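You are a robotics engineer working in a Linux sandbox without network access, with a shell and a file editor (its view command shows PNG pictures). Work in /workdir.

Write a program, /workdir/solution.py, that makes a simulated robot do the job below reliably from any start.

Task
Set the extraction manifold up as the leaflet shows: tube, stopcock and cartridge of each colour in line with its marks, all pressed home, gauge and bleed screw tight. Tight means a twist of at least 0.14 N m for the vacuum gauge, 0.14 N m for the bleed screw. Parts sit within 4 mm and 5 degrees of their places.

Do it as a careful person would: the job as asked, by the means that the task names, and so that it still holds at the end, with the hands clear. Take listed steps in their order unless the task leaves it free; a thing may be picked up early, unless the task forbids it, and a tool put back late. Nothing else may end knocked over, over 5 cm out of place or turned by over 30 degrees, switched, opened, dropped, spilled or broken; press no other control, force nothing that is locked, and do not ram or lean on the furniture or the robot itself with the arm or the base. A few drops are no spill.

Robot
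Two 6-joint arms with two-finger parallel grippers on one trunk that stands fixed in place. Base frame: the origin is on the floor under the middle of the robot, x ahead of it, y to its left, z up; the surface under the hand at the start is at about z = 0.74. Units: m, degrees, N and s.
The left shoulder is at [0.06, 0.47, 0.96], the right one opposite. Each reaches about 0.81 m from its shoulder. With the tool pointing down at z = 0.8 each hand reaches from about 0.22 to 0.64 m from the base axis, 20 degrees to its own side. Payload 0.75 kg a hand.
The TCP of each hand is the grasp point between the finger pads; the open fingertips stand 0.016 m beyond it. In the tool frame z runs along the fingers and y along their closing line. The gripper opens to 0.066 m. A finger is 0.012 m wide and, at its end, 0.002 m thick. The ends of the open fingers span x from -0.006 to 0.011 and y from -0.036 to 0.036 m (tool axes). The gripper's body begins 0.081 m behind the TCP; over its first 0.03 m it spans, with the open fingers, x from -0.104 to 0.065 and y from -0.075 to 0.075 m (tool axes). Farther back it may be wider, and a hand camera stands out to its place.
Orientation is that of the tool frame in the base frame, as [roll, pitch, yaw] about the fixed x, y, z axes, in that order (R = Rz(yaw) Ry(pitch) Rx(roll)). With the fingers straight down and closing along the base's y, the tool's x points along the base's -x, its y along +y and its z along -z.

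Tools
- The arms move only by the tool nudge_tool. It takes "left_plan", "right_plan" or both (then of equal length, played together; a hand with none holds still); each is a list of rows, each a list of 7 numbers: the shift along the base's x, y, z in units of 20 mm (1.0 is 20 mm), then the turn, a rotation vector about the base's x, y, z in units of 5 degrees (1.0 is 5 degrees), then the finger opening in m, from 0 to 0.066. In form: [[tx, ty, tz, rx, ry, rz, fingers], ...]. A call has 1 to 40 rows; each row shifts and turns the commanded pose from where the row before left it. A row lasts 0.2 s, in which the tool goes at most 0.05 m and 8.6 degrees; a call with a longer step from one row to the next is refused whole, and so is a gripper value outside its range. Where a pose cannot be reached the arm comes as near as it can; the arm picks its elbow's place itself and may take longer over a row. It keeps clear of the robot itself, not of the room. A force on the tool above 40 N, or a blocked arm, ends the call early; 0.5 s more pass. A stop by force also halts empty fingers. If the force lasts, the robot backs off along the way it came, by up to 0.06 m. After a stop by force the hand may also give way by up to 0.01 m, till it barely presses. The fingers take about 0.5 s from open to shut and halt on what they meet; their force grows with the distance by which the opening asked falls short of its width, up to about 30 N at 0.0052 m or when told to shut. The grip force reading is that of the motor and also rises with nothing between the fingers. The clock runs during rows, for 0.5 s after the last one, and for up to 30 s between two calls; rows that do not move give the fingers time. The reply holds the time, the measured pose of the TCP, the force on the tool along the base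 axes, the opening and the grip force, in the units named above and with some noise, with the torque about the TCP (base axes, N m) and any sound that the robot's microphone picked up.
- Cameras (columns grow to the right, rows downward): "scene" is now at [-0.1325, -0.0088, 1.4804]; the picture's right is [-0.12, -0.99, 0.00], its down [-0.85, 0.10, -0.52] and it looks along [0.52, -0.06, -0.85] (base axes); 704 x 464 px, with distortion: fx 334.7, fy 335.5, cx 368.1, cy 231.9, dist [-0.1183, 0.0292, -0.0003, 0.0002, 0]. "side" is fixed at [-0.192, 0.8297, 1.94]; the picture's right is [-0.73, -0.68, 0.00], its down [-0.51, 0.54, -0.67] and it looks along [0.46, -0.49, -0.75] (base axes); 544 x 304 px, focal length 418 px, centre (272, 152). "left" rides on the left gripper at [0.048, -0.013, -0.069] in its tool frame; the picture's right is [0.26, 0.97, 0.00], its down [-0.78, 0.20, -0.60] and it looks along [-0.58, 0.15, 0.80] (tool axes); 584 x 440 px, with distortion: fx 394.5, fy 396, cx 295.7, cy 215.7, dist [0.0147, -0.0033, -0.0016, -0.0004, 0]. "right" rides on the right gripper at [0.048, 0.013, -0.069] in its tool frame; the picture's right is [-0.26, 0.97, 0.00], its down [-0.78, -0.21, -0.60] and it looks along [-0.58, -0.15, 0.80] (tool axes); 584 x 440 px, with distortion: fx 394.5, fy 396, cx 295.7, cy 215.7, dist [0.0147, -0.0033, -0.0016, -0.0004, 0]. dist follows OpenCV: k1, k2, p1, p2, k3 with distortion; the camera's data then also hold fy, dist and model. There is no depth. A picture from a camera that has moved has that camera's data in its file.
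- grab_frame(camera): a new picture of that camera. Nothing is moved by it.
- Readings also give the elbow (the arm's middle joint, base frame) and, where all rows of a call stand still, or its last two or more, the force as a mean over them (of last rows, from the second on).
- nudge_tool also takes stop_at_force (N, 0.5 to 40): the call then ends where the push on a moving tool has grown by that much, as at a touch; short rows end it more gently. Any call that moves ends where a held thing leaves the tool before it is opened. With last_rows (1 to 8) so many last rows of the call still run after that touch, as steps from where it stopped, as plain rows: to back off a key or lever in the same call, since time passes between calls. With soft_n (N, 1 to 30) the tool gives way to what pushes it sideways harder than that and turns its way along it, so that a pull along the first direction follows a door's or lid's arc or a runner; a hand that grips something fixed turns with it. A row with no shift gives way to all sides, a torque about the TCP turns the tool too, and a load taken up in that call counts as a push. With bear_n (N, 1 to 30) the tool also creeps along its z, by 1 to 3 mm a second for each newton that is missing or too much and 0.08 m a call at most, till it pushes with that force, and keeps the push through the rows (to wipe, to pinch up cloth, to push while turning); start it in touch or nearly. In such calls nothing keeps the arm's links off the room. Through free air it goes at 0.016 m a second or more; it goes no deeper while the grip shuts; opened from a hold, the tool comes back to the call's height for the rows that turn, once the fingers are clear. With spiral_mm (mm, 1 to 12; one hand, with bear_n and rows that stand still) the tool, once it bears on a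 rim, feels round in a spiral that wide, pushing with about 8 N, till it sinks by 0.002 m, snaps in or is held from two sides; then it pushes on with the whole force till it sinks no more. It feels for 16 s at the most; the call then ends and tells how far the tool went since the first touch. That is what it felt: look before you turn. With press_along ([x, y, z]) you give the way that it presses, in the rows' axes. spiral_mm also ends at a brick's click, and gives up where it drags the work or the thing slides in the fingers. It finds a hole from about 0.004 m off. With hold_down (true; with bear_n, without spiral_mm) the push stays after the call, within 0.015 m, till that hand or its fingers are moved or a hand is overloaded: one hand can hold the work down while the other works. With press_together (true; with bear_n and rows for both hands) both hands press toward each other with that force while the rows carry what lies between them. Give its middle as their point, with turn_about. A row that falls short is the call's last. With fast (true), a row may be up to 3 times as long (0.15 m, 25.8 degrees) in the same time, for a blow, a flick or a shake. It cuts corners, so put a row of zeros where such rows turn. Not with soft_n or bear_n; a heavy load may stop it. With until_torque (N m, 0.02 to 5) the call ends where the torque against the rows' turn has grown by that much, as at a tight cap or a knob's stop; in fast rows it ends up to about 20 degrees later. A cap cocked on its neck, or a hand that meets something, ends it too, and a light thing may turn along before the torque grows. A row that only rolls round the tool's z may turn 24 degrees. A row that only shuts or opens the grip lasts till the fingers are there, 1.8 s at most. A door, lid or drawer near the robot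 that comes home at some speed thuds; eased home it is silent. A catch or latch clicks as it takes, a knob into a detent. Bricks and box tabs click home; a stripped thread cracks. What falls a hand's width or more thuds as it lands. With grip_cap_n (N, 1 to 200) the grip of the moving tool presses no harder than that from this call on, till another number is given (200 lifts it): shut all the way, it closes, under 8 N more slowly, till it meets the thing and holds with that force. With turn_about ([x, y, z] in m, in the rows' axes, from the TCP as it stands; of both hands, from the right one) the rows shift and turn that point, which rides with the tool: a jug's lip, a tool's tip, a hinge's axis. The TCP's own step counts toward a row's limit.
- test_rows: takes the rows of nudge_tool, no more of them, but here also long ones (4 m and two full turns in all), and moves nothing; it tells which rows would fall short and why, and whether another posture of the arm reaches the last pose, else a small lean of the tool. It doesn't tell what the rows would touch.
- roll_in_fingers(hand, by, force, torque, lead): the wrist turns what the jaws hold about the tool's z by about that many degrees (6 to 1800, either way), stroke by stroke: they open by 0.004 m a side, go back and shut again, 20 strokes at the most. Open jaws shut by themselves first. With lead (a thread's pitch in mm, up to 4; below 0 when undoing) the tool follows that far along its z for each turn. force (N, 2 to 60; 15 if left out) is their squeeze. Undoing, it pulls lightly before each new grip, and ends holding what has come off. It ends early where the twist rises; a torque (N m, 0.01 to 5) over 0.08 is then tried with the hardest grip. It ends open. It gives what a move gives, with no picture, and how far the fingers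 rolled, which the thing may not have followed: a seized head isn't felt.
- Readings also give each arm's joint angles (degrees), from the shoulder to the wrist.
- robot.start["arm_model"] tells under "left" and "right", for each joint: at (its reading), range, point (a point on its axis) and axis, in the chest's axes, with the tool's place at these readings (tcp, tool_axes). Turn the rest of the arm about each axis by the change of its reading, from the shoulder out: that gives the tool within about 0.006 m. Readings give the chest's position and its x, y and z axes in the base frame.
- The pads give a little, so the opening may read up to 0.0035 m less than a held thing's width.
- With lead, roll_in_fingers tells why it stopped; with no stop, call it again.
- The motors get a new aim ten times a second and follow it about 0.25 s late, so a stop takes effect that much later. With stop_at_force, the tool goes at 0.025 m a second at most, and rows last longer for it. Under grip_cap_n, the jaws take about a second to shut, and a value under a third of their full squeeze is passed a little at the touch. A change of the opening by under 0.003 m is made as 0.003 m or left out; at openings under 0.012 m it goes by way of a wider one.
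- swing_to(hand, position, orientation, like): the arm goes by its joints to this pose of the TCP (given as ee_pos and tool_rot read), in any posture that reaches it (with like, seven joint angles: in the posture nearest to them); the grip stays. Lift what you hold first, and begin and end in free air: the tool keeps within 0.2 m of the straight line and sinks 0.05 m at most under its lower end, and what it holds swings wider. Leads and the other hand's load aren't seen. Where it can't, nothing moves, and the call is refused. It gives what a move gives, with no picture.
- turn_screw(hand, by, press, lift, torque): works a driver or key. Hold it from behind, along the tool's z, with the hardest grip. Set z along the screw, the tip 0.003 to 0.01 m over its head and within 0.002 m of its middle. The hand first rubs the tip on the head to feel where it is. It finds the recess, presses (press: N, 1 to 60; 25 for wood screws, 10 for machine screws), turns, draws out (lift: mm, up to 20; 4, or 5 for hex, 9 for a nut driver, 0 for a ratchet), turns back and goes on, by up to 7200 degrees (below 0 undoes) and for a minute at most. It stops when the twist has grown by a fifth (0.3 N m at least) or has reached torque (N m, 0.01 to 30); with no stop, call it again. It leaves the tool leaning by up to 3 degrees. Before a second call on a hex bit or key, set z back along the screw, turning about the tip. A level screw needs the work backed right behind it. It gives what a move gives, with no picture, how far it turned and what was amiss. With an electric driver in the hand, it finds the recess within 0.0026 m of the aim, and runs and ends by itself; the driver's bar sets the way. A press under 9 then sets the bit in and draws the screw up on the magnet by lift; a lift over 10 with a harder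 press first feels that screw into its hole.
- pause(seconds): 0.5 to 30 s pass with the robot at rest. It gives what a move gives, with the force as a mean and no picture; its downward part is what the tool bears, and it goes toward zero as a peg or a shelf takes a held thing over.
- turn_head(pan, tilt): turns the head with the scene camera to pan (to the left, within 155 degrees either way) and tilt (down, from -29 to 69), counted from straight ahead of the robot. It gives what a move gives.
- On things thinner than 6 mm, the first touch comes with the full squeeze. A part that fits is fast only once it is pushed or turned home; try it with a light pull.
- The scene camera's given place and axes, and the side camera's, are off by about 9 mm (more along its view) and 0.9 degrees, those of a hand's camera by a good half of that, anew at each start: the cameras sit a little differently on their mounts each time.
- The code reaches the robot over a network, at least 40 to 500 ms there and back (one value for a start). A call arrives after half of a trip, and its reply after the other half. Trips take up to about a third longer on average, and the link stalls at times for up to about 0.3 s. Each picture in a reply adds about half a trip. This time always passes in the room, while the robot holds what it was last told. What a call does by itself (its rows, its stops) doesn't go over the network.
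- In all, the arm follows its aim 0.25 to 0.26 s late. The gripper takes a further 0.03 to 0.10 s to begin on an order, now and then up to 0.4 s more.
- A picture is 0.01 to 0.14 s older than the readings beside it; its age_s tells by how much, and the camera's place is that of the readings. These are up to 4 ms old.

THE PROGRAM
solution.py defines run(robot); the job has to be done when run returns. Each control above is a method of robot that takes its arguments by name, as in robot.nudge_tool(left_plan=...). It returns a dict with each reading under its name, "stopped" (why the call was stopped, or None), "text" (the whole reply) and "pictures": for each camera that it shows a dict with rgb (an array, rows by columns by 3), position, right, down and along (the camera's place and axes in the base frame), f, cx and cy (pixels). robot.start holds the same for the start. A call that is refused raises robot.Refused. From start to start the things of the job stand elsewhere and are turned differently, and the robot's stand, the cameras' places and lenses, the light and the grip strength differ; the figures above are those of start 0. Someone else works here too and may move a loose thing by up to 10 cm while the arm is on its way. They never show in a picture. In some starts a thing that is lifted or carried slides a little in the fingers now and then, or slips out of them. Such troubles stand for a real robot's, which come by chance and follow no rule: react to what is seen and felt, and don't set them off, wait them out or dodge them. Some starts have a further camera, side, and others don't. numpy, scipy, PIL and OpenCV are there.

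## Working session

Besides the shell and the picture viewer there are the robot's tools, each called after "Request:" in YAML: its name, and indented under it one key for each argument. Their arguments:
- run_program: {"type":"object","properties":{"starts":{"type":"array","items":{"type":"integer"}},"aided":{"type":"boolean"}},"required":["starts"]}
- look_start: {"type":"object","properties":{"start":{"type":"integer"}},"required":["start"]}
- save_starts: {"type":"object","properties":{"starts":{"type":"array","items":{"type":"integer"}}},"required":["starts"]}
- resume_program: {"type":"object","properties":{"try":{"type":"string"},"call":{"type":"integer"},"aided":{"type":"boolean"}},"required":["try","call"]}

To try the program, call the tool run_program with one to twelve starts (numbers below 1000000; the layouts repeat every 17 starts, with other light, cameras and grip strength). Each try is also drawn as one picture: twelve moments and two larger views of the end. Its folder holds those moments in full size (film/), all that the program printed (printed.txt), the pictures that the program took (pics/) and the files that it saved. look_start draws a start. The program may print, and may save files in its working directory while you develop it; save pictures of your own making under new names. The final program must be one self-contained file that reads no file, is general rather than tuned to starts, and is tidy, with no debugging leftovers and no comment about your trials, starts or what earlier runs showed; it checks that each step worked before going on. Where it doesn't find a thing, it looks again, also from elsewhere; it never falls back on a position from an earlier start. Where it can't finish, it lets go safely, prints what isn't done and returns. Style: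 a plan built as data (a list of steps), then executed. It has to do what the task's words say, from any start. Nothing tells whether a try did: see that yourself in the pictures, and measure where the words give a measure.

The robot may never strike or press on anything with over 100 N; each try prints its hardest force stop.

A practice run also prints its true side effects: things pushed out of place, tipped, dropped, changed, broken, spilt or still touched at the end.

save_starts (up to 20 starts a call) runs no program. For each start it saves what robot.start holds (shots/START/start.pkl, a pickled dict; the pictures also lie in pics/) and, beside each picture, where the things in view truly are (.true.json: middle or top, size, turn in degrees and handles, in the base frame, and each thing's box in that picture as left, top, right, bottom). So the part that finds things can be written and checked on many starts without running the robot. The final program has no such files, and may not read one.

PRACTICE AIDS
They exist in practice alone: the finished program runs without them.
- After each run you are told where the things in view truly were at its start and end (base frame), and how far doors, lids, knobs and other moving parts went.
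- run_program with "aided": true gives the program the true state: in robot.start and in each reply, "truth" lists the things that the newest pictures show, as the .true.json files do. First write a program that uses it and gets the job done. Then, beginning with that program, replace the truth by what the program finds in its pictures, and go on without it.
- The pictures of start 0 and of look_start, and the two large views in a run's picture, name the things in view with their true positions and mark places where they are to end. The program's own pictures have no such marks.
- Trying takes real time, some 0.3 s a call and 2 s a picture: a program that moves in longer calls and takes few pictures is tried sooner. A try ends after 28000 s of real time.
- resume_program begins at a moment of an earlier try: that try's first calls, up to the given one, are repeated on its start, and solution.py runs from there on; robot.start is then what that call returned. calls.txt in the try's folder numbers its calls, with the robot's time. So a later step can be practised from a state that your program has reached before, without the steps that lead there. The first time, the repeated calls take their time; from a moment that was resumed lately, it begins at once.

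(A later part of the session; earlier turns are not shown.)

```bash
cd /workdir/dev; cat p6_bench.py p7_hand.py p8_racks.py
```

```text
# ----------------------------------------------------------------------------------------------
# The map of the bench
# ----------------------------------------------------------------------------------------------

MAP_CENTRE, MAP_REACH, MAP_CELL = np.array([0.5, 0.0]), np.array([0.4, 0.75]), 5 * MM


def silhouette(picture, thing, grow):
    """The pixels that a thing may cover."""
    pixels = picture.project(apply(thing.frame, thing.model.corners)).clip(-2000, 2000)
    mask = np.zeros(picture.colours.shape[:2], np.uint8)
    cv2.fillConvexPoly(mask, cv2.convexHull(np.rint(pixels).astype(np.int32)), 1)
    return cv2.dilate(mask, np.ones((2 * grow + 1, 2 * grow + 1))) > 0


class Bench:
    """Where the things stand, and where the bench is bare."""

    def __init__(self, robot):
        self.robot = robot
        self.tank, self.carrier, self.lid, self.leaflet = make_tank(), make_carrier(), make_lid(), make_leaflet()
        self.racks = [make_rack(kind) for kind in RACKS]
        self.bare = None

    @property
    def things(self):
        """All that is not in a hand."""
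        return [t for t in (self.tank, self.carrier, self.lid, *self.racks, self.leaflet) if t.frame is not None]

    def picture(self):
        return Picture(self.robot.grab_frame(camera="scene")["pictures"]["scene"])

    def survey(self):
        """Finds all things in the scene camera's picture; returns those that it doesn't find."""
        picture = self.picture()
        kinds = kinds_in(picture)
        bare, missing = kinds["bench"].copy(), []
        for group in ([self.lid], [self.tank], [self.carrier], list(self.racks), [self.leaflet]):
            while group:
                (score, frame), thing = max(((self._search(picture, kinds, t), t) for t in group), key=lambda f: f[0][0])
                group.remove(thing)
                thing.frame = frame
                if score < 0.3:
                    missing.append(thing)
                elif thing is not self.leaflet:
                    bare[silhouette(picture, thing, 3)] = 1
                    for image in kinds.values():
                        image[silhouette(picture, thing, 0)] = 0
        xs, ys = [np.arange(c - r, c + r, MAP_CELL) for c, r in zip(MAP_CENTRE, MAP_REACH)]
        pixels = picture.project(np.stack(np.meshgrid(xs, ys, [BENCH], indexing="ij"), -1)[:, :, 0])
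        self.bare = cv2.medianBlur(((picture.sample(pixels, bare) > 0.5) & picture.shows(pixels)).astype(np.uint8), 3)
        return missing

    def locate(self, thing):
        """Looks round the place of a thing with the scene camera, and follows it on the map if it has moved."""
        picture = self.picture()
        kinds = kinds_in(picture)
        for other in self.things:
            if other not in thing.stack + [self.leaflet, self.tank]:
                for image in kinds.values():
                    image[silhouette(picture, other, 0)] = 0
        score, frame = search_bench(picture, kinds, thing.probes, thing.frame[:2, 3], (0.14, 0.14),
                                    yaw_of(thing.frame) + np.arange(-40, 41, 2), 3 * MM, 1, thing.frame[2, 3])[0]
        log('LOCATE', thing.name, score, fmt(frame))  #D
        if score > 0.3 and np.linalg.norm(apply(frame, thing.outline()) - apply(thing.frame, thing.outline()), axis=1).max() > 0.025:
            thing.move_to(frame)

    def _search(self, picture, kinds, thing):
        if thing is self.leaflet:
            return search_bench(picture, kinds, thing.probes, (0.8, 0), (0.2, 0.4), np.arange(-120, -59, 3), 6 * MM, 1)[0]
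        yaws = np.arange(0, 360, 4) if thing in (self.lid, self.carrier) else np.arange(-180, 0, 4)
        score, frame = search_bench(picture, kinds, thing.probes, (0.48, 0), (0.3, 0.58), yaws, 4 * MM, 1)[0]
        return search_bench(picture, kinds, thing.probes, frame[:2, 3], (0.01, 0.01),
                            yaw_of(frame) + np.arange(-5, 6), 1.5 * MM, 1)[0]
# ----------------------------------------------------------------------------------------------
# The hands: arms that see
# ----------------------------------------------------------------------------------------------

STRETCH, MOVED = 0.975, 15 * MM
# Slack of a fit (mm, degrees) and its searches (pixels): before the arm's errors are known, at the first
# look after a long way, and at a look soon after another.
ROUGH_LOOK = {"slack": (12, 12, 6, 2, 2, 4), "searches": (48, 16, 6, 4)}
FIRST_LOOK = {"slack": (8, 8, 2, 0.5, 0.5, 3), "searches": (32, 10, 6, 4)}
NEXT_LOOK = {"slack": (1.5, 1.5, 1.2, 0.3, 0.3, 0.5), "searches": (14, 6, 4)}
Load = namedtuple("Load", "model grip taken")


def hand_points(opening):
    """Points all over the fingers, the camera and the front of the gripper, in the tool's axes."""
    points = []
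    for z in np.arange(16, -61, -5.0):
        half, thick = min(5 + 0.28 * (16 - z), 17.6) + 10 * (z < -32), min(1.7 + 0.436 * (16 - z), 26)
        middle = max(3.5 - 0.078 * (16 - z), 0)
        points += [(middle + x, side * (opening / MM / 2 + y), z)
                   for side in (1, -1) for x in (-half, 0, half) for y in (0.1 * (16 - z), thick)]
    points += [(x, y, z) for x, z in ((32, -82), (48, -69), (66, -56), (78, -74)) for y in np.arange(-36, 37, 9)]
    points += [(x, y, -81) for x in np.linspace(-104, 65, 9) for y in np.linspace(-75, 75, 9)]
    return np.array(points) * MM


def stretch_cost(stretch):
    return 30 * np.maximum(stretch - 0.9, 0) ** 2 + 10 * np.maximum(0.42 - stretch, 0) ** 2


def sound(fit):
    """Whether a fit is borne out all round, or else mostly, with the thing just where it was expected."""
    if fit.support > 0.6 and np.linalg.norm(fit.change[:3]) < 2 * MM:
        return fit.weakest > 0.1 and fit.doubt < 3 * MM
    return fit.support > 0.45 and fit.weakest > 0.25 and fit.doubt < 2.5 * MM


class Hand(Arm):
    """An arm with a camera, which keeps the map up to date."""

    def __init__(self, robot, side, bench):
        super().__init__(robot, side)
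        self.bench = bench
        self.load = None
        self.mount, self.bench_colour, self.mount_support = None, None, 0.0
        self.calibrate(robot.start["pictures"][side])

    def calibrate(self, data):
        """Learns from a picture of the open fingers how the camera really sits on the hand."""
        picture = Picture(data)
        picture.frame = inverse(self.tool) @ picture.frame
        fit = Fit(picture, fingers(WIDEST), [], np.eye(4), (8, 8, 8, 0.7, 0.7, 0.7), searches=(64, 24, 8, 4))
        if fit.support >= self.mount_support:
            self.mount, self.bench_colour = inverse(fit.frame) @ picture.frame, picture.bench
            self.mount_support = fit.support

    def stretch(self, targets):
        return self.linkage.stretch(np.asarray(targets))

    def distance(self, thing):
        return np.linalg.norm(thing.frame[:3, 3] - self.linkage.shoulder)

    def bearing(self, place):
        """The heading from the shoulder to a place."""
        x, y = place[:2] - self.linkage.shoulder[:2]
        return np.degrees(np.arctan2(y, x))

    # Seeing

    def grab(self):
        return self.robot.grab_frame(camera=self.side)["pictures"][self.side]

    def picture(self):
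        return Picture(self.grab(), self.tool @ self.mount, self.bench_colour)

    def scene(self, without):
        """What the camera may see besides one model."""
        scene = [(fingers(self.width), self.tool)]
        scene += [(t.model, t.frame) for t in self.bench.things if np.linalg.norm((t.frame - self.tool)[:3, 3]) < 0.55]
        if self.load:
            scene.append((self.load.model, self.tool @ self.load.grip))
        return [(model, frame) for model, frame in scene if model is not without]

    def find(self, picture, thing, focus=(0, 0, 0), manner=FIRST_LOOK, others=()):
        """The fit of a thing at its place on the map or else some way from it, if there is a sound one."""
        others = self.scene(thing.model) + list(others)
        fit = Fit(picture, thing.model, others, thing.frame, pivot=focus, **manner)
        if not sound(fit):
            guesses = search_bench(picture, kinds_in(picture), thing.probes, thing.frame[:2, 3], (0.12, 0.12),
                                   yaw_of(thing.frame) + np.arange(-30, 31, 3), 3 * MM, base=thing.frame[2, 3])
            fits = [Fit(picture, thing.model, others, guess, pivot=focus, **FIRST_LOOK) for _, guess in guesses]
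            fit = max(fits, key=lambda f: sound(f) * f.support)
        return fit if sound(fit) else None

    def settle(self, thing, seen, focus=(0, 0, 0)):
        """Moves a thing on the map to where it is seen, and tells how far that is. Its height is known,
        and corrects the hand's."""
        level = pose(apply(seen, focus)) @ planar(0, 0, yaw_of(seen)) @ pose(-np.array(focus))
        self.correct(self.offsets, self.shift + UP * (thing.frame - level)[2, 3])
        distance = np.linalg.norm((apply(level, focus) - apply(thing.frame, focus))[:2])
        distance += 0.1 * abs(np.radians(wrap(yaw_of(level) - yaw_of(thing.frame))))
        thing.move_to(level)
        return distance

    def look(self, thing, focus=(0, 0, 0), manner=NEXT_LOOK):
        """Places the thing anew on the map, and the load in the hand, from one picture."""
        picture = self.picture()
        if self.load:
            self.regard_load(picture)
        if manner is NEXT_LOOK:
            fit = Fit(picture, thing.model, self.scene(thing.model), thing.frame, pivot=focus, **manner)
            if not sound(fit) and fit.matches.count < 100:
                return
        if manner is not NEXT_LOOK or not sound(fit):
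            fit = self.find(picture, thing, focus)
        if not fit:
            raise Lost(thing)
        if self.settle(thing, fit.frame, focus) > MOVED:
            raise Moved(f"the {thing.name} has moved")

    def regard_load(self, picture):
        """Sees how the load sits now; it can only slide and turn in the plane of the pads."""
        model, grip, taken = self.load
        tool = inverse(taken)
        fits = []
        for slack, searches in (((2, 1.2, 2, 1.2, 3, 2), (16, 6, 4)), ((5, 1.2, 8, 1.2, 10, 6), (56, 16, 6, 4))):
            fits.append(Fit(picture, model, self.scene(model), self.tool @ taken, slack, tool[:3, 3], searches, tool[:3, :3]))
            if fits[-1].weakest > 0.4:
                break
        fit = fits[-1] if fits[-1].support > fits[0].support + 0.1 else fits[0]
        if fit.support > 0.35:
            grip = inverse(self.tool) @ fit.frame
            self.load = Load(model, grip, taken if fit is fits[0] else grip)
        return fit

    def view(self, place, heading, tilt, distance):
        """A pose from which the place shows just beyond the gap between the fingertips."""
        ray = unit(np.array([20, 0, 16]) * MM - self.mount[:3, 3])
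        return self.within_reach(tool_pose(place, heading, tilt) @ pose(-self.mount[:3, 3] - distance * ray))

    # Moving

    def within_reach(self, target):
        """The target, drawn toward the shoulder as far as need be."""
        while self.stretch(target) > STRETCH:
            target = pose(unit((self.linkage.shoulder - target[:3, 3]) * (1, 1, 0)) * 5 * MM) @ target
        return target

    def strain(self, target):
        """What it costs the arm to be at the target; infinite if it cannot."""
        joints, stretch = self.linkage.joints(target), self.stretch(target)
        low, high = self.linkage.limits.T
        if stretch > STRETCH + 0.01 or joints[4] < np.radians(25) or min(*(joints - low), *(high - joints)) < np.radians(8):
            return np.inf
        return stretch_cost(stretch) + 0.03 * joints[5] ** 2

    def clearance(self, tools, points, without=()):
        """How near the points, given in the tool's axes, come to the bench or to a thing on it."""
        points = np.vstack([apply(tool, points) for tool in tools])
        least = points[:, 2].min() - BENCH
        for thing in self.bench.things:
            if thing not in without:
                local = apply(inverse(thing.frame), points)
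                corners = thing.bulk.corners
                near = ((local > corners.min(0) - least) & (local < corners.max(0) + least)).all(1)
                least = min(least, thing.bulk.gap(local[near]).min(initial=least))
        return least

    @property
    def points(self):
        """Points all over the hand and its load."""
        carried = [apply(self.load.grip, self.load.model.edges(UP)[0][::4])] if self.load else []
        return np.vstack([hand_points(self.opening), *carried])

    def vantage(self, hover, place):
        """The camera looks forward past the fingertips, so it sees a place below from some way back.
        Returns such a pose, and one over the hover pose that it can go straight on to."""
        points, backward = self.points, apply(planar(0, 0, heading_of(hover)), (-1, 0, 0))
        for height in np.arange(0, 0.09, 0.01):
            over = lift(height) @ hover
            for back in np.arange(0.01, 0.13, 0.01):
                view = pose(back * backward) @ over
                x, _, z = apply(inverse(view), place) - self.mount[:3, 3]
                if -x > 0.42 * z:
                    break
            if self.clearance(self.linkage.between(over, view, 10 * MM), points) > 8 * MM:
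                break
        return self.within_reach(view), self.within_reach(over)

    def travel(self, target, within=4 * MM):
        """Goes to the target, rising as far as it takes to pass over everything on the way."""
        start, points = self.tool, self.points
        for height in np.arange(max(start[2, 3], target[2, 3]), BENCH + 0.4, 0.015):
            first, last = [lift(height - end[2, 3]) @ end for end in (start, target)]
            route = [self.within_reach(p) for p in [first] + self.linkage.between(first, last, 20 * MM)]
            if self.clearance(route, points) > 18 * MM:
                break
        self.go(*route, target, within=within, step=40 * MM)

    @property
    def parking(self):
        x, y, _ = self.linkage.shoulder
        return tool_pose((x + 0.24, y, BENCH + 0.29), 0)

    @property
    def parked(self):
        return self.miss(self.parking) < 30 * MM

    def park(self):
        if not self.parked:
            self.travel(self.parking, within=25 * MM)
# ----------------------------------------------------------------------------------------------
# The survey: what the racks hold, and how far the arms are off their readings
# ----------------------------------------------------------------------------------------------

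ARM_DOUBT = np.r_[np.radians([0.8, 0.3, 0.3, 3.0, 2.0, 2.5]), np.array([4, 4, 3]) * MM]
MAP_DOUBT = np.array([12 * MM, 12 * MM, 2.5])
Sighting = namedtuple("Sighting", "hand readings thing in_tool")


def shown(picture, kinds, frame, points, kind):
    """For each row of points of a thing (mm), how much of it looks like a kind of surface."""
    pixels = picture.project(apply(frame, np.array(points) * MM))
    return (picture.sample(pixels, kinds[kind]) * picture.shows(pixels)).mean(1)


def read_rack(picture, kinds, others, kind, rough):
    """Takes the rack for one of this kind; returns how well that holds, the rack and its fit."""
    rack = make_rack(kind)
    frame = search_bench(picture, kinds, rack.probes, rough[:2, 3], (0.045, 0.045),
                         yaw_of(rough) + np.arange(-10, 11, 2), 2 * MM, 1)[0][1]
    slots, certainty = (np.arange(5) - 2) * RACK_PITCH, 1.0
    for _ in range(2):
        if kind != "screw":
            band = [[(x + dx, 0, RACKS[kind][3] + BANDS[kind] + dz) for dx in (-3, 0, 3) for dz in (-5, -2, 2, 5)]
                    for x in slots]
            evidence = np.array([shown(picture, kinds, frame, band, colour) for colour in COLOURS]).T
            order = linear_sum_assignment(-evidence)[1]
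            rack, certainty = make_rack(kind, [COLOURS[k] for k in order]), np.sort(evidence[range(5), order])[1]
        fit = Fit(picture, rack.model, others, frame, **ROUGH_LOOK)
        frame = fit.frame
    if kind == "stopcock":
        handles = [[(x, -13, z) for z in (20, 23, 26)] for x in slots]
        certainty = min(certainty, shown(picture, kinds, frame, handles, "vivid").mean())
    return sound(fit) * (certainty > 0.3) * fit.support, rack, fit


def inspect_rack(hand, rack):
    """Learns from close by what a rack holds; returns the rack as it is, and where it is seen."""
    place = rack.frame[:3, 3] + UP * 0.6 * rack.model.corners[:, 2].max()
    facing = hand.bearing(place) + wrap(2 * (yaw_of(rack.frame) + 90 - hand.bearing(place))) / 2
    turned = rack.frame @ planar(0, 0, 180)
    guesses = [("screw", rack.frame), ("screw", turned)] if GAUGE in rack.holds else [
        ("tube", rack.frame), ("cartridge", rack.frame), ("stopcock", rack.frame), ("stopcock", turned)]
    for swing, tilt, distance in ((0, 25, 0.235), (20, 15, 0.27), (-20, 30, 0.25)):
        hand.travel(hand.view(place, facing + swing, tilt, distance), within=10 * MM)
        picture = hand.picture()
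        kinds, others = kinds_in(picture), hand.scene(rack.model)
        (score, read, fit), frame = max(((read_rack(picture, kinds, others, *guess), guess[1]) for guess in guesses),
                                        key=lambda found: found[0][0])
        if score > 0.7:
            read.frame = frame
            hand.bench.racks[hand.bench.racks.index(rack)] = read
            return read, fit.frame
    raise Lost(rack)


class Survey:
    """Finds the errors of both arms and the places of things that best fit all sightings of those things."""

    def __init__(self, hands):
        self.hands, self.sightings, self.rough = hands, [], {}

    def record(self, hand, thing, seen):
        if np.linalg.norm((seen - thing.frame)[:2, 3]) > 35 * MM:
            self.sightings = [sighting for sighting in self.sightings if sighting.thing is not thing]
            self.rough[thing] = planar(*seen[:2, 3], yaw_of(seen), BENCH)
        self.rough.setdefault(thing, thing.frame)
        self.sightings.append(Sighting(hand, hand.joints - hand.offsets, thing, inverse(hand.tool) @ seen))
        best = least_squares(self._misfit, np.zeros(18 + 3 * len(self.rough)), loss="soft_l1", f_scale=3)
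        errors, frames = self._unpack(best.x)
        for other, error in errors.items():
            other.correct(error[:6], error[6:])
        for other, frame in frames.items():
            other.frame = frame
        log('CAL', hand.side, np.degrees(hand.offsets).round(2), (hand.shift * 1e3).round(1), 'res', best.fun[-6:].round(1), 'rms %.2f' % best.fun[len(best.x):].std())  #D

    def _unpack(self, unknowns):
        changes = unknowns[18:].reshape(-1, 3) * MAP_DOUBT
        return (dict(zip(self.hands, unknowns[:18].reshape(2, 9) * ARM_DOUBT)),
                {thing: frame @ planar(*change) for (thing, frame), change in zip(self.rough.items(), changes)})

    def _misfit(self, unknowns):
        errors, frames = self._unpack(unknowns)
        misfits = [unknowns]
        for hand, readings, thing, in_tool in self.sightings:
            tool = pose(errors[hand][6:] - hand.shift) @ hand.linkage.tool(readings + errors[hand][:6])
            off = inverse(frames[thing]) @ tool @ in_tool
            misfits += [off[:3, 3] / MM, 3 * np.degrees(turn_vector(off[:3, :3]))]
        return np.concatenate(misfits)

    def circle(self, hand, thing):
        """Sights one thing from several sides."""
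        for swing, tilt in ((-80, 20), (-35, 0), (35, 35), (80, 15)):
            place = thing.frame[:3, 3] + UP * 0.04
            view = hand.view(place, hand.bearing(place) + swing, tilt, 0.24)
            if np.isfinite(hand.strain(view)) and hand.clearance([view], hand_points(WIDEST)) > 0.04:
                hand.travel(view, within=15 * MM)
                fit = hand.find(hand.picture(), thing, manner=ROUGH_LOOK)
                if fit and fit.support > 0.6:
                    self.record(hand, thing, fit.frame)
```

```bash
cd /workdir/dev; cat p9_plan.py p11_crew.py
```

```text
# ----------------------------------------------------------------------------------------------
# Choosing grasps, and where the tank should stand
# ----------------------------------------------------------------------------------------------

PAD = np.array([2, 0, 6]) * MM
# How high a thing is taken, how wide it is there and how far the fingers open for it (mm); from which
# sides (None if it is round) and with what tilts; how high over its seat it meets the mouth (mm).
Handling = namedtuple("Handling", "height width opening headings tilts entry")
HANDLING = {
    "carrier": Handling(54, 38, 56, (0, 180), (0, 8, 16, 24, -8, -16, -24), 89),
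    "tube": Handling(67, 16, 25, None, (0, 8, 16, 24), 48),
    "lid": Handling(51, 26, 44, (0, 180), (0, 10, 20, 30, -10, -20, -30), 27),
    "gauge": Handling(30, 40, 54, None, (0, 10, 20, 30, 40), 1.5),
    "bleed screw": Handling(26, 25.4, 40, None, (0, 10, 20, 30, 40), 1.5),
    "stopcock": Handling(29, 12, 23, (90, 78, 102, 65, 115, -90, -65, -115), (0, 10, 20, 28, 35), 8),
    "cartridge": Handling(58, 15.3, 26, None, (0, 10, 20, 28, 35, 42), 8),
}
HOVER = 30 * MM
# How much further than usual the pads go past a stopcock's axis, to keep off its handle.
OFF_HANDLE = 2.5 * MM
# Where the open tank may be taken by a wall: x, y, heading, the most tilt, and what a metre of way costs there.
Wall = namedtuple("Wall", "x y heading tilt price")
LONG_WALLS = [Wall(x * way, y, 90 - 90 * way, 40 if x == -100 else 28, 1 + abs(x) / 25)
              for x in (-100, -55, 0, 55, 100) for y in (-36, 36) for way in (1, -1)]
END_WALLS = [Wall(x, 0, heading, 40, 7) for x in (-137, 137) for heading in (90, -90)]
WALL_HEIGHT, REGRASP = 88, 0.3


def held_at(point, heading, tilt):
    """The tool's pose when its pads hold the point (mm)."""
    return tool_pose(np.array(point) * MM, heading, tilt) @ pose(-PAD)


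def grips_for(kind):
    """The tool's poses in a thing's axes, each with a cost for being awkward."""
    handling = HANDLING[kind]
    for heading in handling.headings or (0,):
        for tilt in handling.tilts:
            grip, awkward = held_at((0, 0, handling.height), heading, tilt), 0.15 * (tilt / 40) ** 2 + 0.05 * (tilt < 0)
            if kind == "stopcock":
                awkward += abs(wrap(heading - 90)) / 1000
                if heading > 0:
                    grip = pose(apply(planar(0, 0, heading), (OFF_HANDLE, 0, 0))) @ grip
            yield grip, awkward


class Stands:
    """Places and directions that a thing may have on the bench, as arrays that broadcast."""

    def __init__(self, x, y, yaw, limit=STRETCH):
        self.x, self.y, self.yaw, self.limit = x, y, yaw, limit

    @classmethod
    def at(cls, frame):
        return cls(*frame[:2, 3], yaw_of(frame))

    def place(self, point):
        cos, sin = np.cos(np.radians(self.yaw)), np.sin(np.radians(self.yaw))
        return self.x + cos * point[0] - sin * point[1], self.y + sin * point[0] + cos * point[1]

    def strain(self, hand, seat, grip, is_round=False, most_roll=150):
        """What it costs the hand to hold a thing at that seat of each stand; infinite if it cannot."""
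        wrist = grip @ pose(-UP * hand.linkage.hand)
        x, y, z = hand.linkage.shoulder
        xs, ys = self.place((seat if is_round else seat @ wrist)[:3, 3])
        away = np.hypot(xs - x, ys - y) + is_round * wrist[0, 3]
        stretch = np.hypot(away, BENCH + (seat @ wrist)[2, 3] - z) / (hand.linkage.upper + hand.linkage.fore)
        roll = 0 if is_round else wrap(np.degrees(np.arctan2(ys - y, xs - x)) - self.yaw - heading_of(seat @ grip))
        return np.where((stretch < self.limit) & (np.abs(roll) < most_roll), stretch_cost(stretch), np.inf)

    def room(self, free):
        """How far the tank at each stand is from the nearest place on the map that is not free."""
        distances = cv2.distanceTransform(np.pad(free, 1), cv2.DIST_L2, 5)[1:-1, 1:-1]
        distances = (distances - cv2.distanceTransform(1 - free, cv2.DIST_L2, 5)) * MAP_CELL
        least = np.inf
        for point in product(np.linspace(-0.14, 0.14, 13), (-0.039, 0, 0.039)):
            cells = [np.rint((v - corner) / MAP_CELL).astype(int).clip(0, count - 1)
                     for v, corner, count in zip(self.place(point), MAP_CENTRE - MAP_REACH, free.shape)]
            least = np.minimum(least, distances[cells[0], cells[1]])
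        return least


def footprints(things, margin=0.0):
    """The cells of the map that the things stand on."""
    covered = np.zeros(np.rint(2 * MAP_REACH / MAP_CELL).astype(int), np.uint8)
    for thing in things:
        cells = (apply(thing.frame, thing.outline(margin))[:, :2] - MAP_CENTRE + MAP_REACH) / MAP_CELL
        cv2.fillConvexPoly(covered, np.rint(cells[:, ::-1] * 16).astype(np.int32), 1, shift=4)
    return covered


class Errand(namedtuple("Errand", "kind source part target seat")):
    """A thing or a part of one (then source is its rack) that goes to a seat, given in the target's axes."""

    @property
    def name(self):
        return f"{self.part.colour} {self.kind}" if self.kind in BANDS else self.kind

    @property
    def start(self):
        """Where it is, in its source's axes."""
        return self.source.seat(self.part) if self.part else np.eye(4)

    @property
    def entry(self):
        return HANDLING[self.kind].entry * MM

    def effort(self, hands, stands):
        """What the errand costs, at best, with the tank at each stand."""
        handling, best = HANDLING[self.kind], np.inf
        is_round, over = handling.headings is None, lift(self.entry + HOVER + STACKING[self.target.name]) @ self.seat
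        for hand, (grip, awkward) in product(hands, grips_for(self.kind)):
            fetch = Stands.at(self.source.frame).strain(hand, lift(0.04) @ self.start, grip, is_round)
            if np.isfinite(fetch):
                best = np.minimum(best, fetch + awkward + stands.strain(hand, over, grip, is_round))
        if self.part in (GAUGE, BLEED):
            upright = held_at((0, 0, handling.height), 0, 0)
            best = best + np.minimum(*[2 * stands.strain(hand, over, upright, True) for hand in hands])
        return best


class Stations:
    """Plans the moves of the open tank, on a grid of stands that has its present one in it."""

    def __init__(self, bench, hands):
        self.bench, self.hands = bench, hands
        (x, y), yaw = bench.tank.frame[:2, 3], yaw_of(bench.tank.frame)
        xs, ys = [v + 0.02 * np.arange(min(round((low - v) / 0.02), 0), max(round((high - v) / 0.02), 0) + 1)
                  for v, low, high in ((x, 0.26, 0.62), (y, -0.24, 0.24))]
        self.shape = (36, len(xs), len(ys))
        self.here = [np.ravel_multi_index((k, np.abs(xs - x).argmin(), np.abs(ys - y).argmin()), self.shape)
                     for k in (0, 18)]
        limit = np.full(self.shape, STRETCH - 0.02)
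        limit.flat[self.here] = STRETCH
        self.stands = Stands(xs[:, None], ys, yaw + 10.0 * np.arange(36)[:, None, None], limit)

    def frame(self, index):
        k, i, j = np.unravel_index(index, self.shape)
        return planar(self.stands.x[i, 0], self.stands.y[j], self.stands.yaw[k, 0, 0], BENCH)

    def next_move(self, phases):
        """Each phase is a list of errands. Returns whether the tank is better taken the other way round,
        and the first move as (hand, wall, frames), which is None if it may stay."""
        bench, costs = self.bench, 0.0
        ground = cv2.erode(bench.bare, np.ones((5, 5)))
        for index in reversed(range(len(phases))):
            gone = [errand.source for phase in phases[:index] for errand in phase if not errand.part]
            obstacles = [t for t in bench.things if t not in bench.tank.stack and t not in gone]
            room = self.stands.room(ground & ~footprints(obstacles) | footprints([bench.tank]))
            empty = bench.carrier in obstacles
            costs, leads, holds = self._spread(costs + self._cost(phases[index], room), room, LONG_WALLS + END_WALLS * empty)
        node = min(self.here[:1 + empty], key=lambda here: costs.flat[here])
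        if not np.isfinite(costs.flat[node]):
            raise Trouble("there is no way to bring the tank within reach")
        turned, node, count, frames = node != self.here[0], leads[node], costs.size, []
        hold = holds[node // count - 1] if node >= count else None
        while node >= count:
            frames.append(self.frame(node % count))
            node = leads[node]
        return turned, hold and (*hold, frames)

    def _cost(self, errands, room):
        """The cost of a phase at each stand; the hands need some room round the racks they take from."""
        cost = 0.3 * ramp(room, 0.02, -0.01) ** 2
        for kind in {errand.kind for errand in errands}:
            alike = sorted((e for e in errands if e.kind == kind), key=lambda e: e.seat[0, 3])
            cost = cost + np.maximum(*[e.effort(self.hands, self.stands) for e in (alike[0], alike[-1])])
            if alike[0].part:
                apart = self.stands.room(1 - footprints([alike[0].source]))
                cost = cost + 0.4 * ramp(apart, 0.04 if kind == "tube" else 0.08, 0) ** 2
        return cost

    def _spread(self, goal_costs, room, walls):
        """The least cost from each stand on, by way of holds on the tank's walls and the moves they allow.
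        Nodes are the stands, first with no hold and then with each; leads gives the next node on the way."""
        count, cells = goal_costs.size, np.arange(goal_costs.size).reshape(self.shape)
        toll = np.where(room > -0.015, 1 + 60 * ramp(room, 0.025, -0.015) ** 3, np.inf)
        holds, edges = [], []
        for hand, wall in product(self.hands, walls):
            grip = held_at((wall.x, wall.y, WALL_HEIGHT + 15), wall.heading, wall.tilt)
            strain = self.stands.strain(hand, np.eye(4), grip, most_roll=115)
            rate = (toll * (wall.price + 3 * strain)).ravel()
            holds.append((hand, wall))
            first, able = len(holds) * count, np.flatnonzero(np.isfinite(rate))
            edges += [(able + first, able, REGRASP + strain.flat[able]), (able, able + first, np.full(len(able), 1e-6))]
            for step in ((1, 0, 0), (0, 1, 0), (0, 0, 1), (0, 1, 1), (0, 1, -1)):
                others = np.roll(np.pad(cells, ((0, 0), (1, 1), (1, 1)), constant_values=-1), step, (0, 1, 2))
                others = others[:, 1:-1, 1:-1].ravel()[able]
                joined = (others >= 0) & np.isfinite(rate[others])
                ends = able[joined], others[joined]
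                weights = 0.01 * np.linalg.norm(step) * (rate[ends[0]] + rate[ends[1]])
                edges += [(ends[0] + first, ends[1] + first, weights), (ends[1] + first, ends[0] + first, weights)]
        goal, goals = (len(holds) + 1) * count, np.flatnonzero(np.isfinite(goal_costs))
        edges.append((np.full(len(goals), goal), goals, goal_costs.flat[goals] + 1e-6))
        sources, targets, weights = map(np.concatenate, zip(*edges))
        costs, leads = dijkstra(csr_matrix((weights, (sources, targets)), (goal + 1, goal + 1)), indices=goal,
                                return_predecessors=True)
        return costs[:count].reshape(self.shape), np.where(leads == goal, -1, leads), holds


def errands_for(bench):
    """For each kind of thing, the errands that are still to be done."""
    seats = {"tube": (bench.carrier, 4), "gauge": (bench.lid, THREAD_START), "bleed screw": (bench.lid, THREAD_START),
             "stopcock": (bench.lid, 42), "cartridge": (bench.lid, 70)}
    errands = {kind: [] for kind in HANDLING}
    for thing in (bench.carrier, bench.lid):
        if thing not in bench.tank.stack:
            errands[thing.name].append(Errand(thing.name, thing, None, bench.tank, lift(STACKING[thing.name])))
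    for rack in bench.racks:
        for part in rack.holds:
            target, z = seats[part.kind]
            x = (COLOURS.index(part.colour) - 2) * PORT_PITCH if part.kind in BANDS else THREAD_X * (1 - 2 * (part == GAUGE))
            errands[part.kind].append(Errand(part.kind, rack, part, target, pose((x * MM, 0, z * MM))))
    return errands
# ----------------------------------------------------------------------------------------------
# The job
# ----------------------------------------------------------------------------------------------

PHASES = (("carrier",), ("tube",), ("lid", "gauge", "bleed screw", "stopcock", "cartridge"))
# How the carrier and the lid are threaded into the tank, one corner first and then along its walls: how far
# that corner keeps from the end and from the side and how high it is over the rim (mm), then roll and pitch.
THREADING = ((8, 5, 12, 12, 3.5), (8, 5, -8, 12, 3.5), (-6, 5, -8, 12, 3.5), (-5, 5, -8, 12, 0),
             (-4, -2, -8, 12, 0), (-3, -1, -10, 0, 0), (0, 0, -18, 0, 0))
CARRIER_DROP = 20 * MM


def threading(ends, sides):
    """The poses of the carrier or lid on its way in, about the pose in which it meets the rim."""
    corner = np.array([132.5 * ends, 31.5 * sides, 0]) * MM
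    return [pose(corner + np.array([-ends * x, -sides * y, z]) * MM,
                 turn(np.radians([-sides * roll, ends * pitch, 0]))) @ pose(-corner) for x, y, z, roll, pitch in THREADING]


class Crew:
    """Both hands, of which one works while the other is parked."""

    def __init__(self, robot):
        self.robot, self.bench = robot, Bench(robot)
        self.hands = [Fitter(robot, side, self.bench) for side in ("left", "right")]

    def other(self, hand):
        return self.hands[1 - self.hands.index(hand)]

    def engage(self, hand):
        self.other(hand).park()
        return hand

    def nearest(self, thing):
        return min(self.hands, key=lambda hand: hand.distance(thing))

    def park(self):
        for hand in self.hands:
            hand.park()

    def find_things(self):
        bench = self.bench
        self.park()
        self.robot.turn_head(pan=0, tilt=45)
        bench.survey()
        survey = Survey(self.hands)
        sides = {thing: self.nearest(thing) for thing in (*bench.racks, bench.lid, bench.carrier)}
        for hand in map(self.engage, self.hands):
            own = [thing for thing, nearest in sides.items() if nearest is hand]
            for index, thing in enumerate(own):
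                if thing in bench.racks:
                    own[index], seen = inspect_rack(hand, thing)
                    survey.record(hand, own[index], seen)
                else:
                    survey.record(hand, thing, hand.seek(thing))
            survey.circle(hand, min([t for t in own if t in bench.racks] or [bench.tank], key=hand.distance))
            survey.record(hand, bench.tank, hand.seek(bench.tank))
        for t in bench.things: log(t.name, fmt(t.frame))  #D

    def bring_tank(self, kind):
        """Moves the tank to where the hands reach it for a kind of errand, and for as many as can be after it."""
        tank, first = self.bench.tank, [kind in phase for phase in PHASES].index(True)
        for _ in range(8):
            errands = errands_for(self.bench)
            phases = [[errand for kind in phase for errand in errands[kind]] for phase in PHASES[first:]]
            turned, move = Stations(self.bench, self.hands).next_move(phases)
            if turned:
                tank.frame = tank.frame @ planar(0, 0, 180)
            if not move:
                return
            hand, wall, frames = move
            log('MOVE', hand.side, tuple(wall), fmt(frames[0]), fmt(frames[-1]))  #D
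            self.engage(hand).shift_tank(tank, wall, frames)
        raise Trouble("the tank does not get to where the hands reach it")

    def choose(self, errands):
        """The next of the errands, which is the one for the farthest seat, and the best way to do it."""
        shoulder = self.nearest(errands[0].source).linkage.shoulder
        errand = max(errands, key=lambda e: np.linalg.norm((e.target.frame @ e.seat)[:3, 3] - shoulder))
        return min((hand.choose(errand) for hand in self.hands), key=lambda choice: choice.cost)

    def fit(self, kind):
        """Fetches and fits all things of a kind."""
        while True:
            checkpoint(self)  #D
            holder = next((hand for hand in self.hands if hand.load), None)
            if not holder:
                errands = errands_for(self.bench)[kind]
                if not errands:
                    return
                choice = self.choose(errands)
                if not np.isfinite(choice.cost):
                    self.bring_tank(kind)
                    choice = self.choose(errands)
                log('=====', choice.errand.name, choice.hand.side, 'cost %.2f' % choice.cost, 'tilt %.0f' % (180 - lean_of(choice.grip)), 'head %.0f' % heading_of(choice.grip), 'turns %.0f %.0f' % (yaw_of(choice.start), yaw_of(choice.seat)))  #D
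                if not np.isfinite(choice.cost):
                    raise Trouble(f"no hand reaches both the {choice.errand.name} and its seat")
                holder = self.engage(choice.hand)
                holder.fetch(choice)
            self.deliver(holder)

    def deliver(self, holder):
        errand = holder.choice.errand
        cost, seat = holder.best_seat(errand, holder.choice.grip)
        if not np.isfinite(cost):
            raise Trouble(f"the seat of the {errand.name} is out of reach")
        if errand.part:
            holder.insert(errand.target, seat)
        else:
            self.put_in_tank(holder, self.other(holder))

    def put_in_tank(self, holder, watcher):
        """One hand threads the carrier or the lid into the tank, which it hides from that hand's camera.
        The other hand watches."""
        errand = holder.choice.errand
        thing, tank = errand.source, errand.target

        def at(change):
            return tank.frame @ lift(errand.entry) @ errand.seat @ change @ inverse(holder.load.grip)

        def watch():
            holder.regard_load(holder.picture())
            while watcher.parked or not watcher.watch(holder, tank):
                view = next(views, None)
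                if view is None:
                    raise Lost(tank)
                watcher.travel(view, within=10 * MM)

        way = min((threading(*corner) for corner in product((1, -1), repeat=2)), key=lambda way: holder.stretch(at(way[0])))
        views = watcher.viewpoints(tank, 0.09, (0.36, 0.4, 0.45), np.vstack([holder.limb(at(step)) for step in way]))
        watcher.opening = WIDEST
        self.engage(holder).travel(holder.within_reach(at(lift(0.04))))
        watch()
        holder.go(at(lift(0.015) @ way[0]), step=15 * MM, within=4 * MM)
        watch()
        holder.go(at(way[0]), step=8 * MM, within=2 * MM)
        holder.glide(*map(at, way[1:]), step=4 * MM, free=False)
        watch()
        drop = CARRIER_DROP if thing is self.bench.carrier else 0
        holder.lower(at(lift(drop - errand.entry)))
        if holder.load_over(tank.frame @ errand.seat) > drop + 8 * MM or lean_of(holder.tool @ holder.load.grip) > 4:
            raise Trouble(f"the {thing.name} does not go into the tank")
        if not drop:
            holder.push(holder.tool, 12)
        thing.frame, thing.stack = tank.frame @ errand.seat, tank.stack
        tank.stack.append(thing)
        holder.let_go(holder.width + 6 * MM)
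        holder.look(thing, manner=FIRST_LOOK)
        rel('tank', thing.name)  #D

    def screw_in(self, part):
        lid = self.bench.lid
        self.fit(part.kind)
        place = tool_pose(apply(lid.frame @ lid.seat(part), UP * 0.03), 0)
        self.engage(min(self.hands, key=lambda hand: hand.stretch(place))).tighten(lid, part)

    def recover(self, trouble):
        """Gets the hands clear after some trouble, and finds again what was lost."""
        for hand in self.hands:
            if not hand.parked:
                hand.rise()
        if isinstance(trouble, Lost):
            thing = trouble.thing.stack[-1]
            self.park()
            self.bench.locate(thing)
            free = [hand for hand in self.hands if not hand.load or hand.choice.errand.part]
            self.engage(min(free, key=lambda hand: hand.distance(thing))).inspect(thing)


PLAN = [
    ("find the things", Crew.find_things),
    ("bring the tank within reach for the carrier", Crew.bring_tank, "carrier"),
    ("set the carrier into the tank", Crew.fit, "carrier"),
    ("bring the tank within reach for the tubes", Crew.bring_tank, "tube"),
    ("put the tubes into the carrier", Crew.fit, "tube"),
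    ("bring the tank within reach for the lid and its parts", Crew.bring_tank, "lid"),
    ("put the lid on", Crew.fit, "lid"),
    ("screw the gauge in", Crew.screw_in, GAUGE),
    ("screw the bleed screw in", Crew.screw_in, BLEED),
    ("press the stopcocks home", Crew.fit, "stopcock"),
    ("press the cartridges home", Crew.fit, "cartridge"),
    ("take the hands away", Crew.park),
]
```

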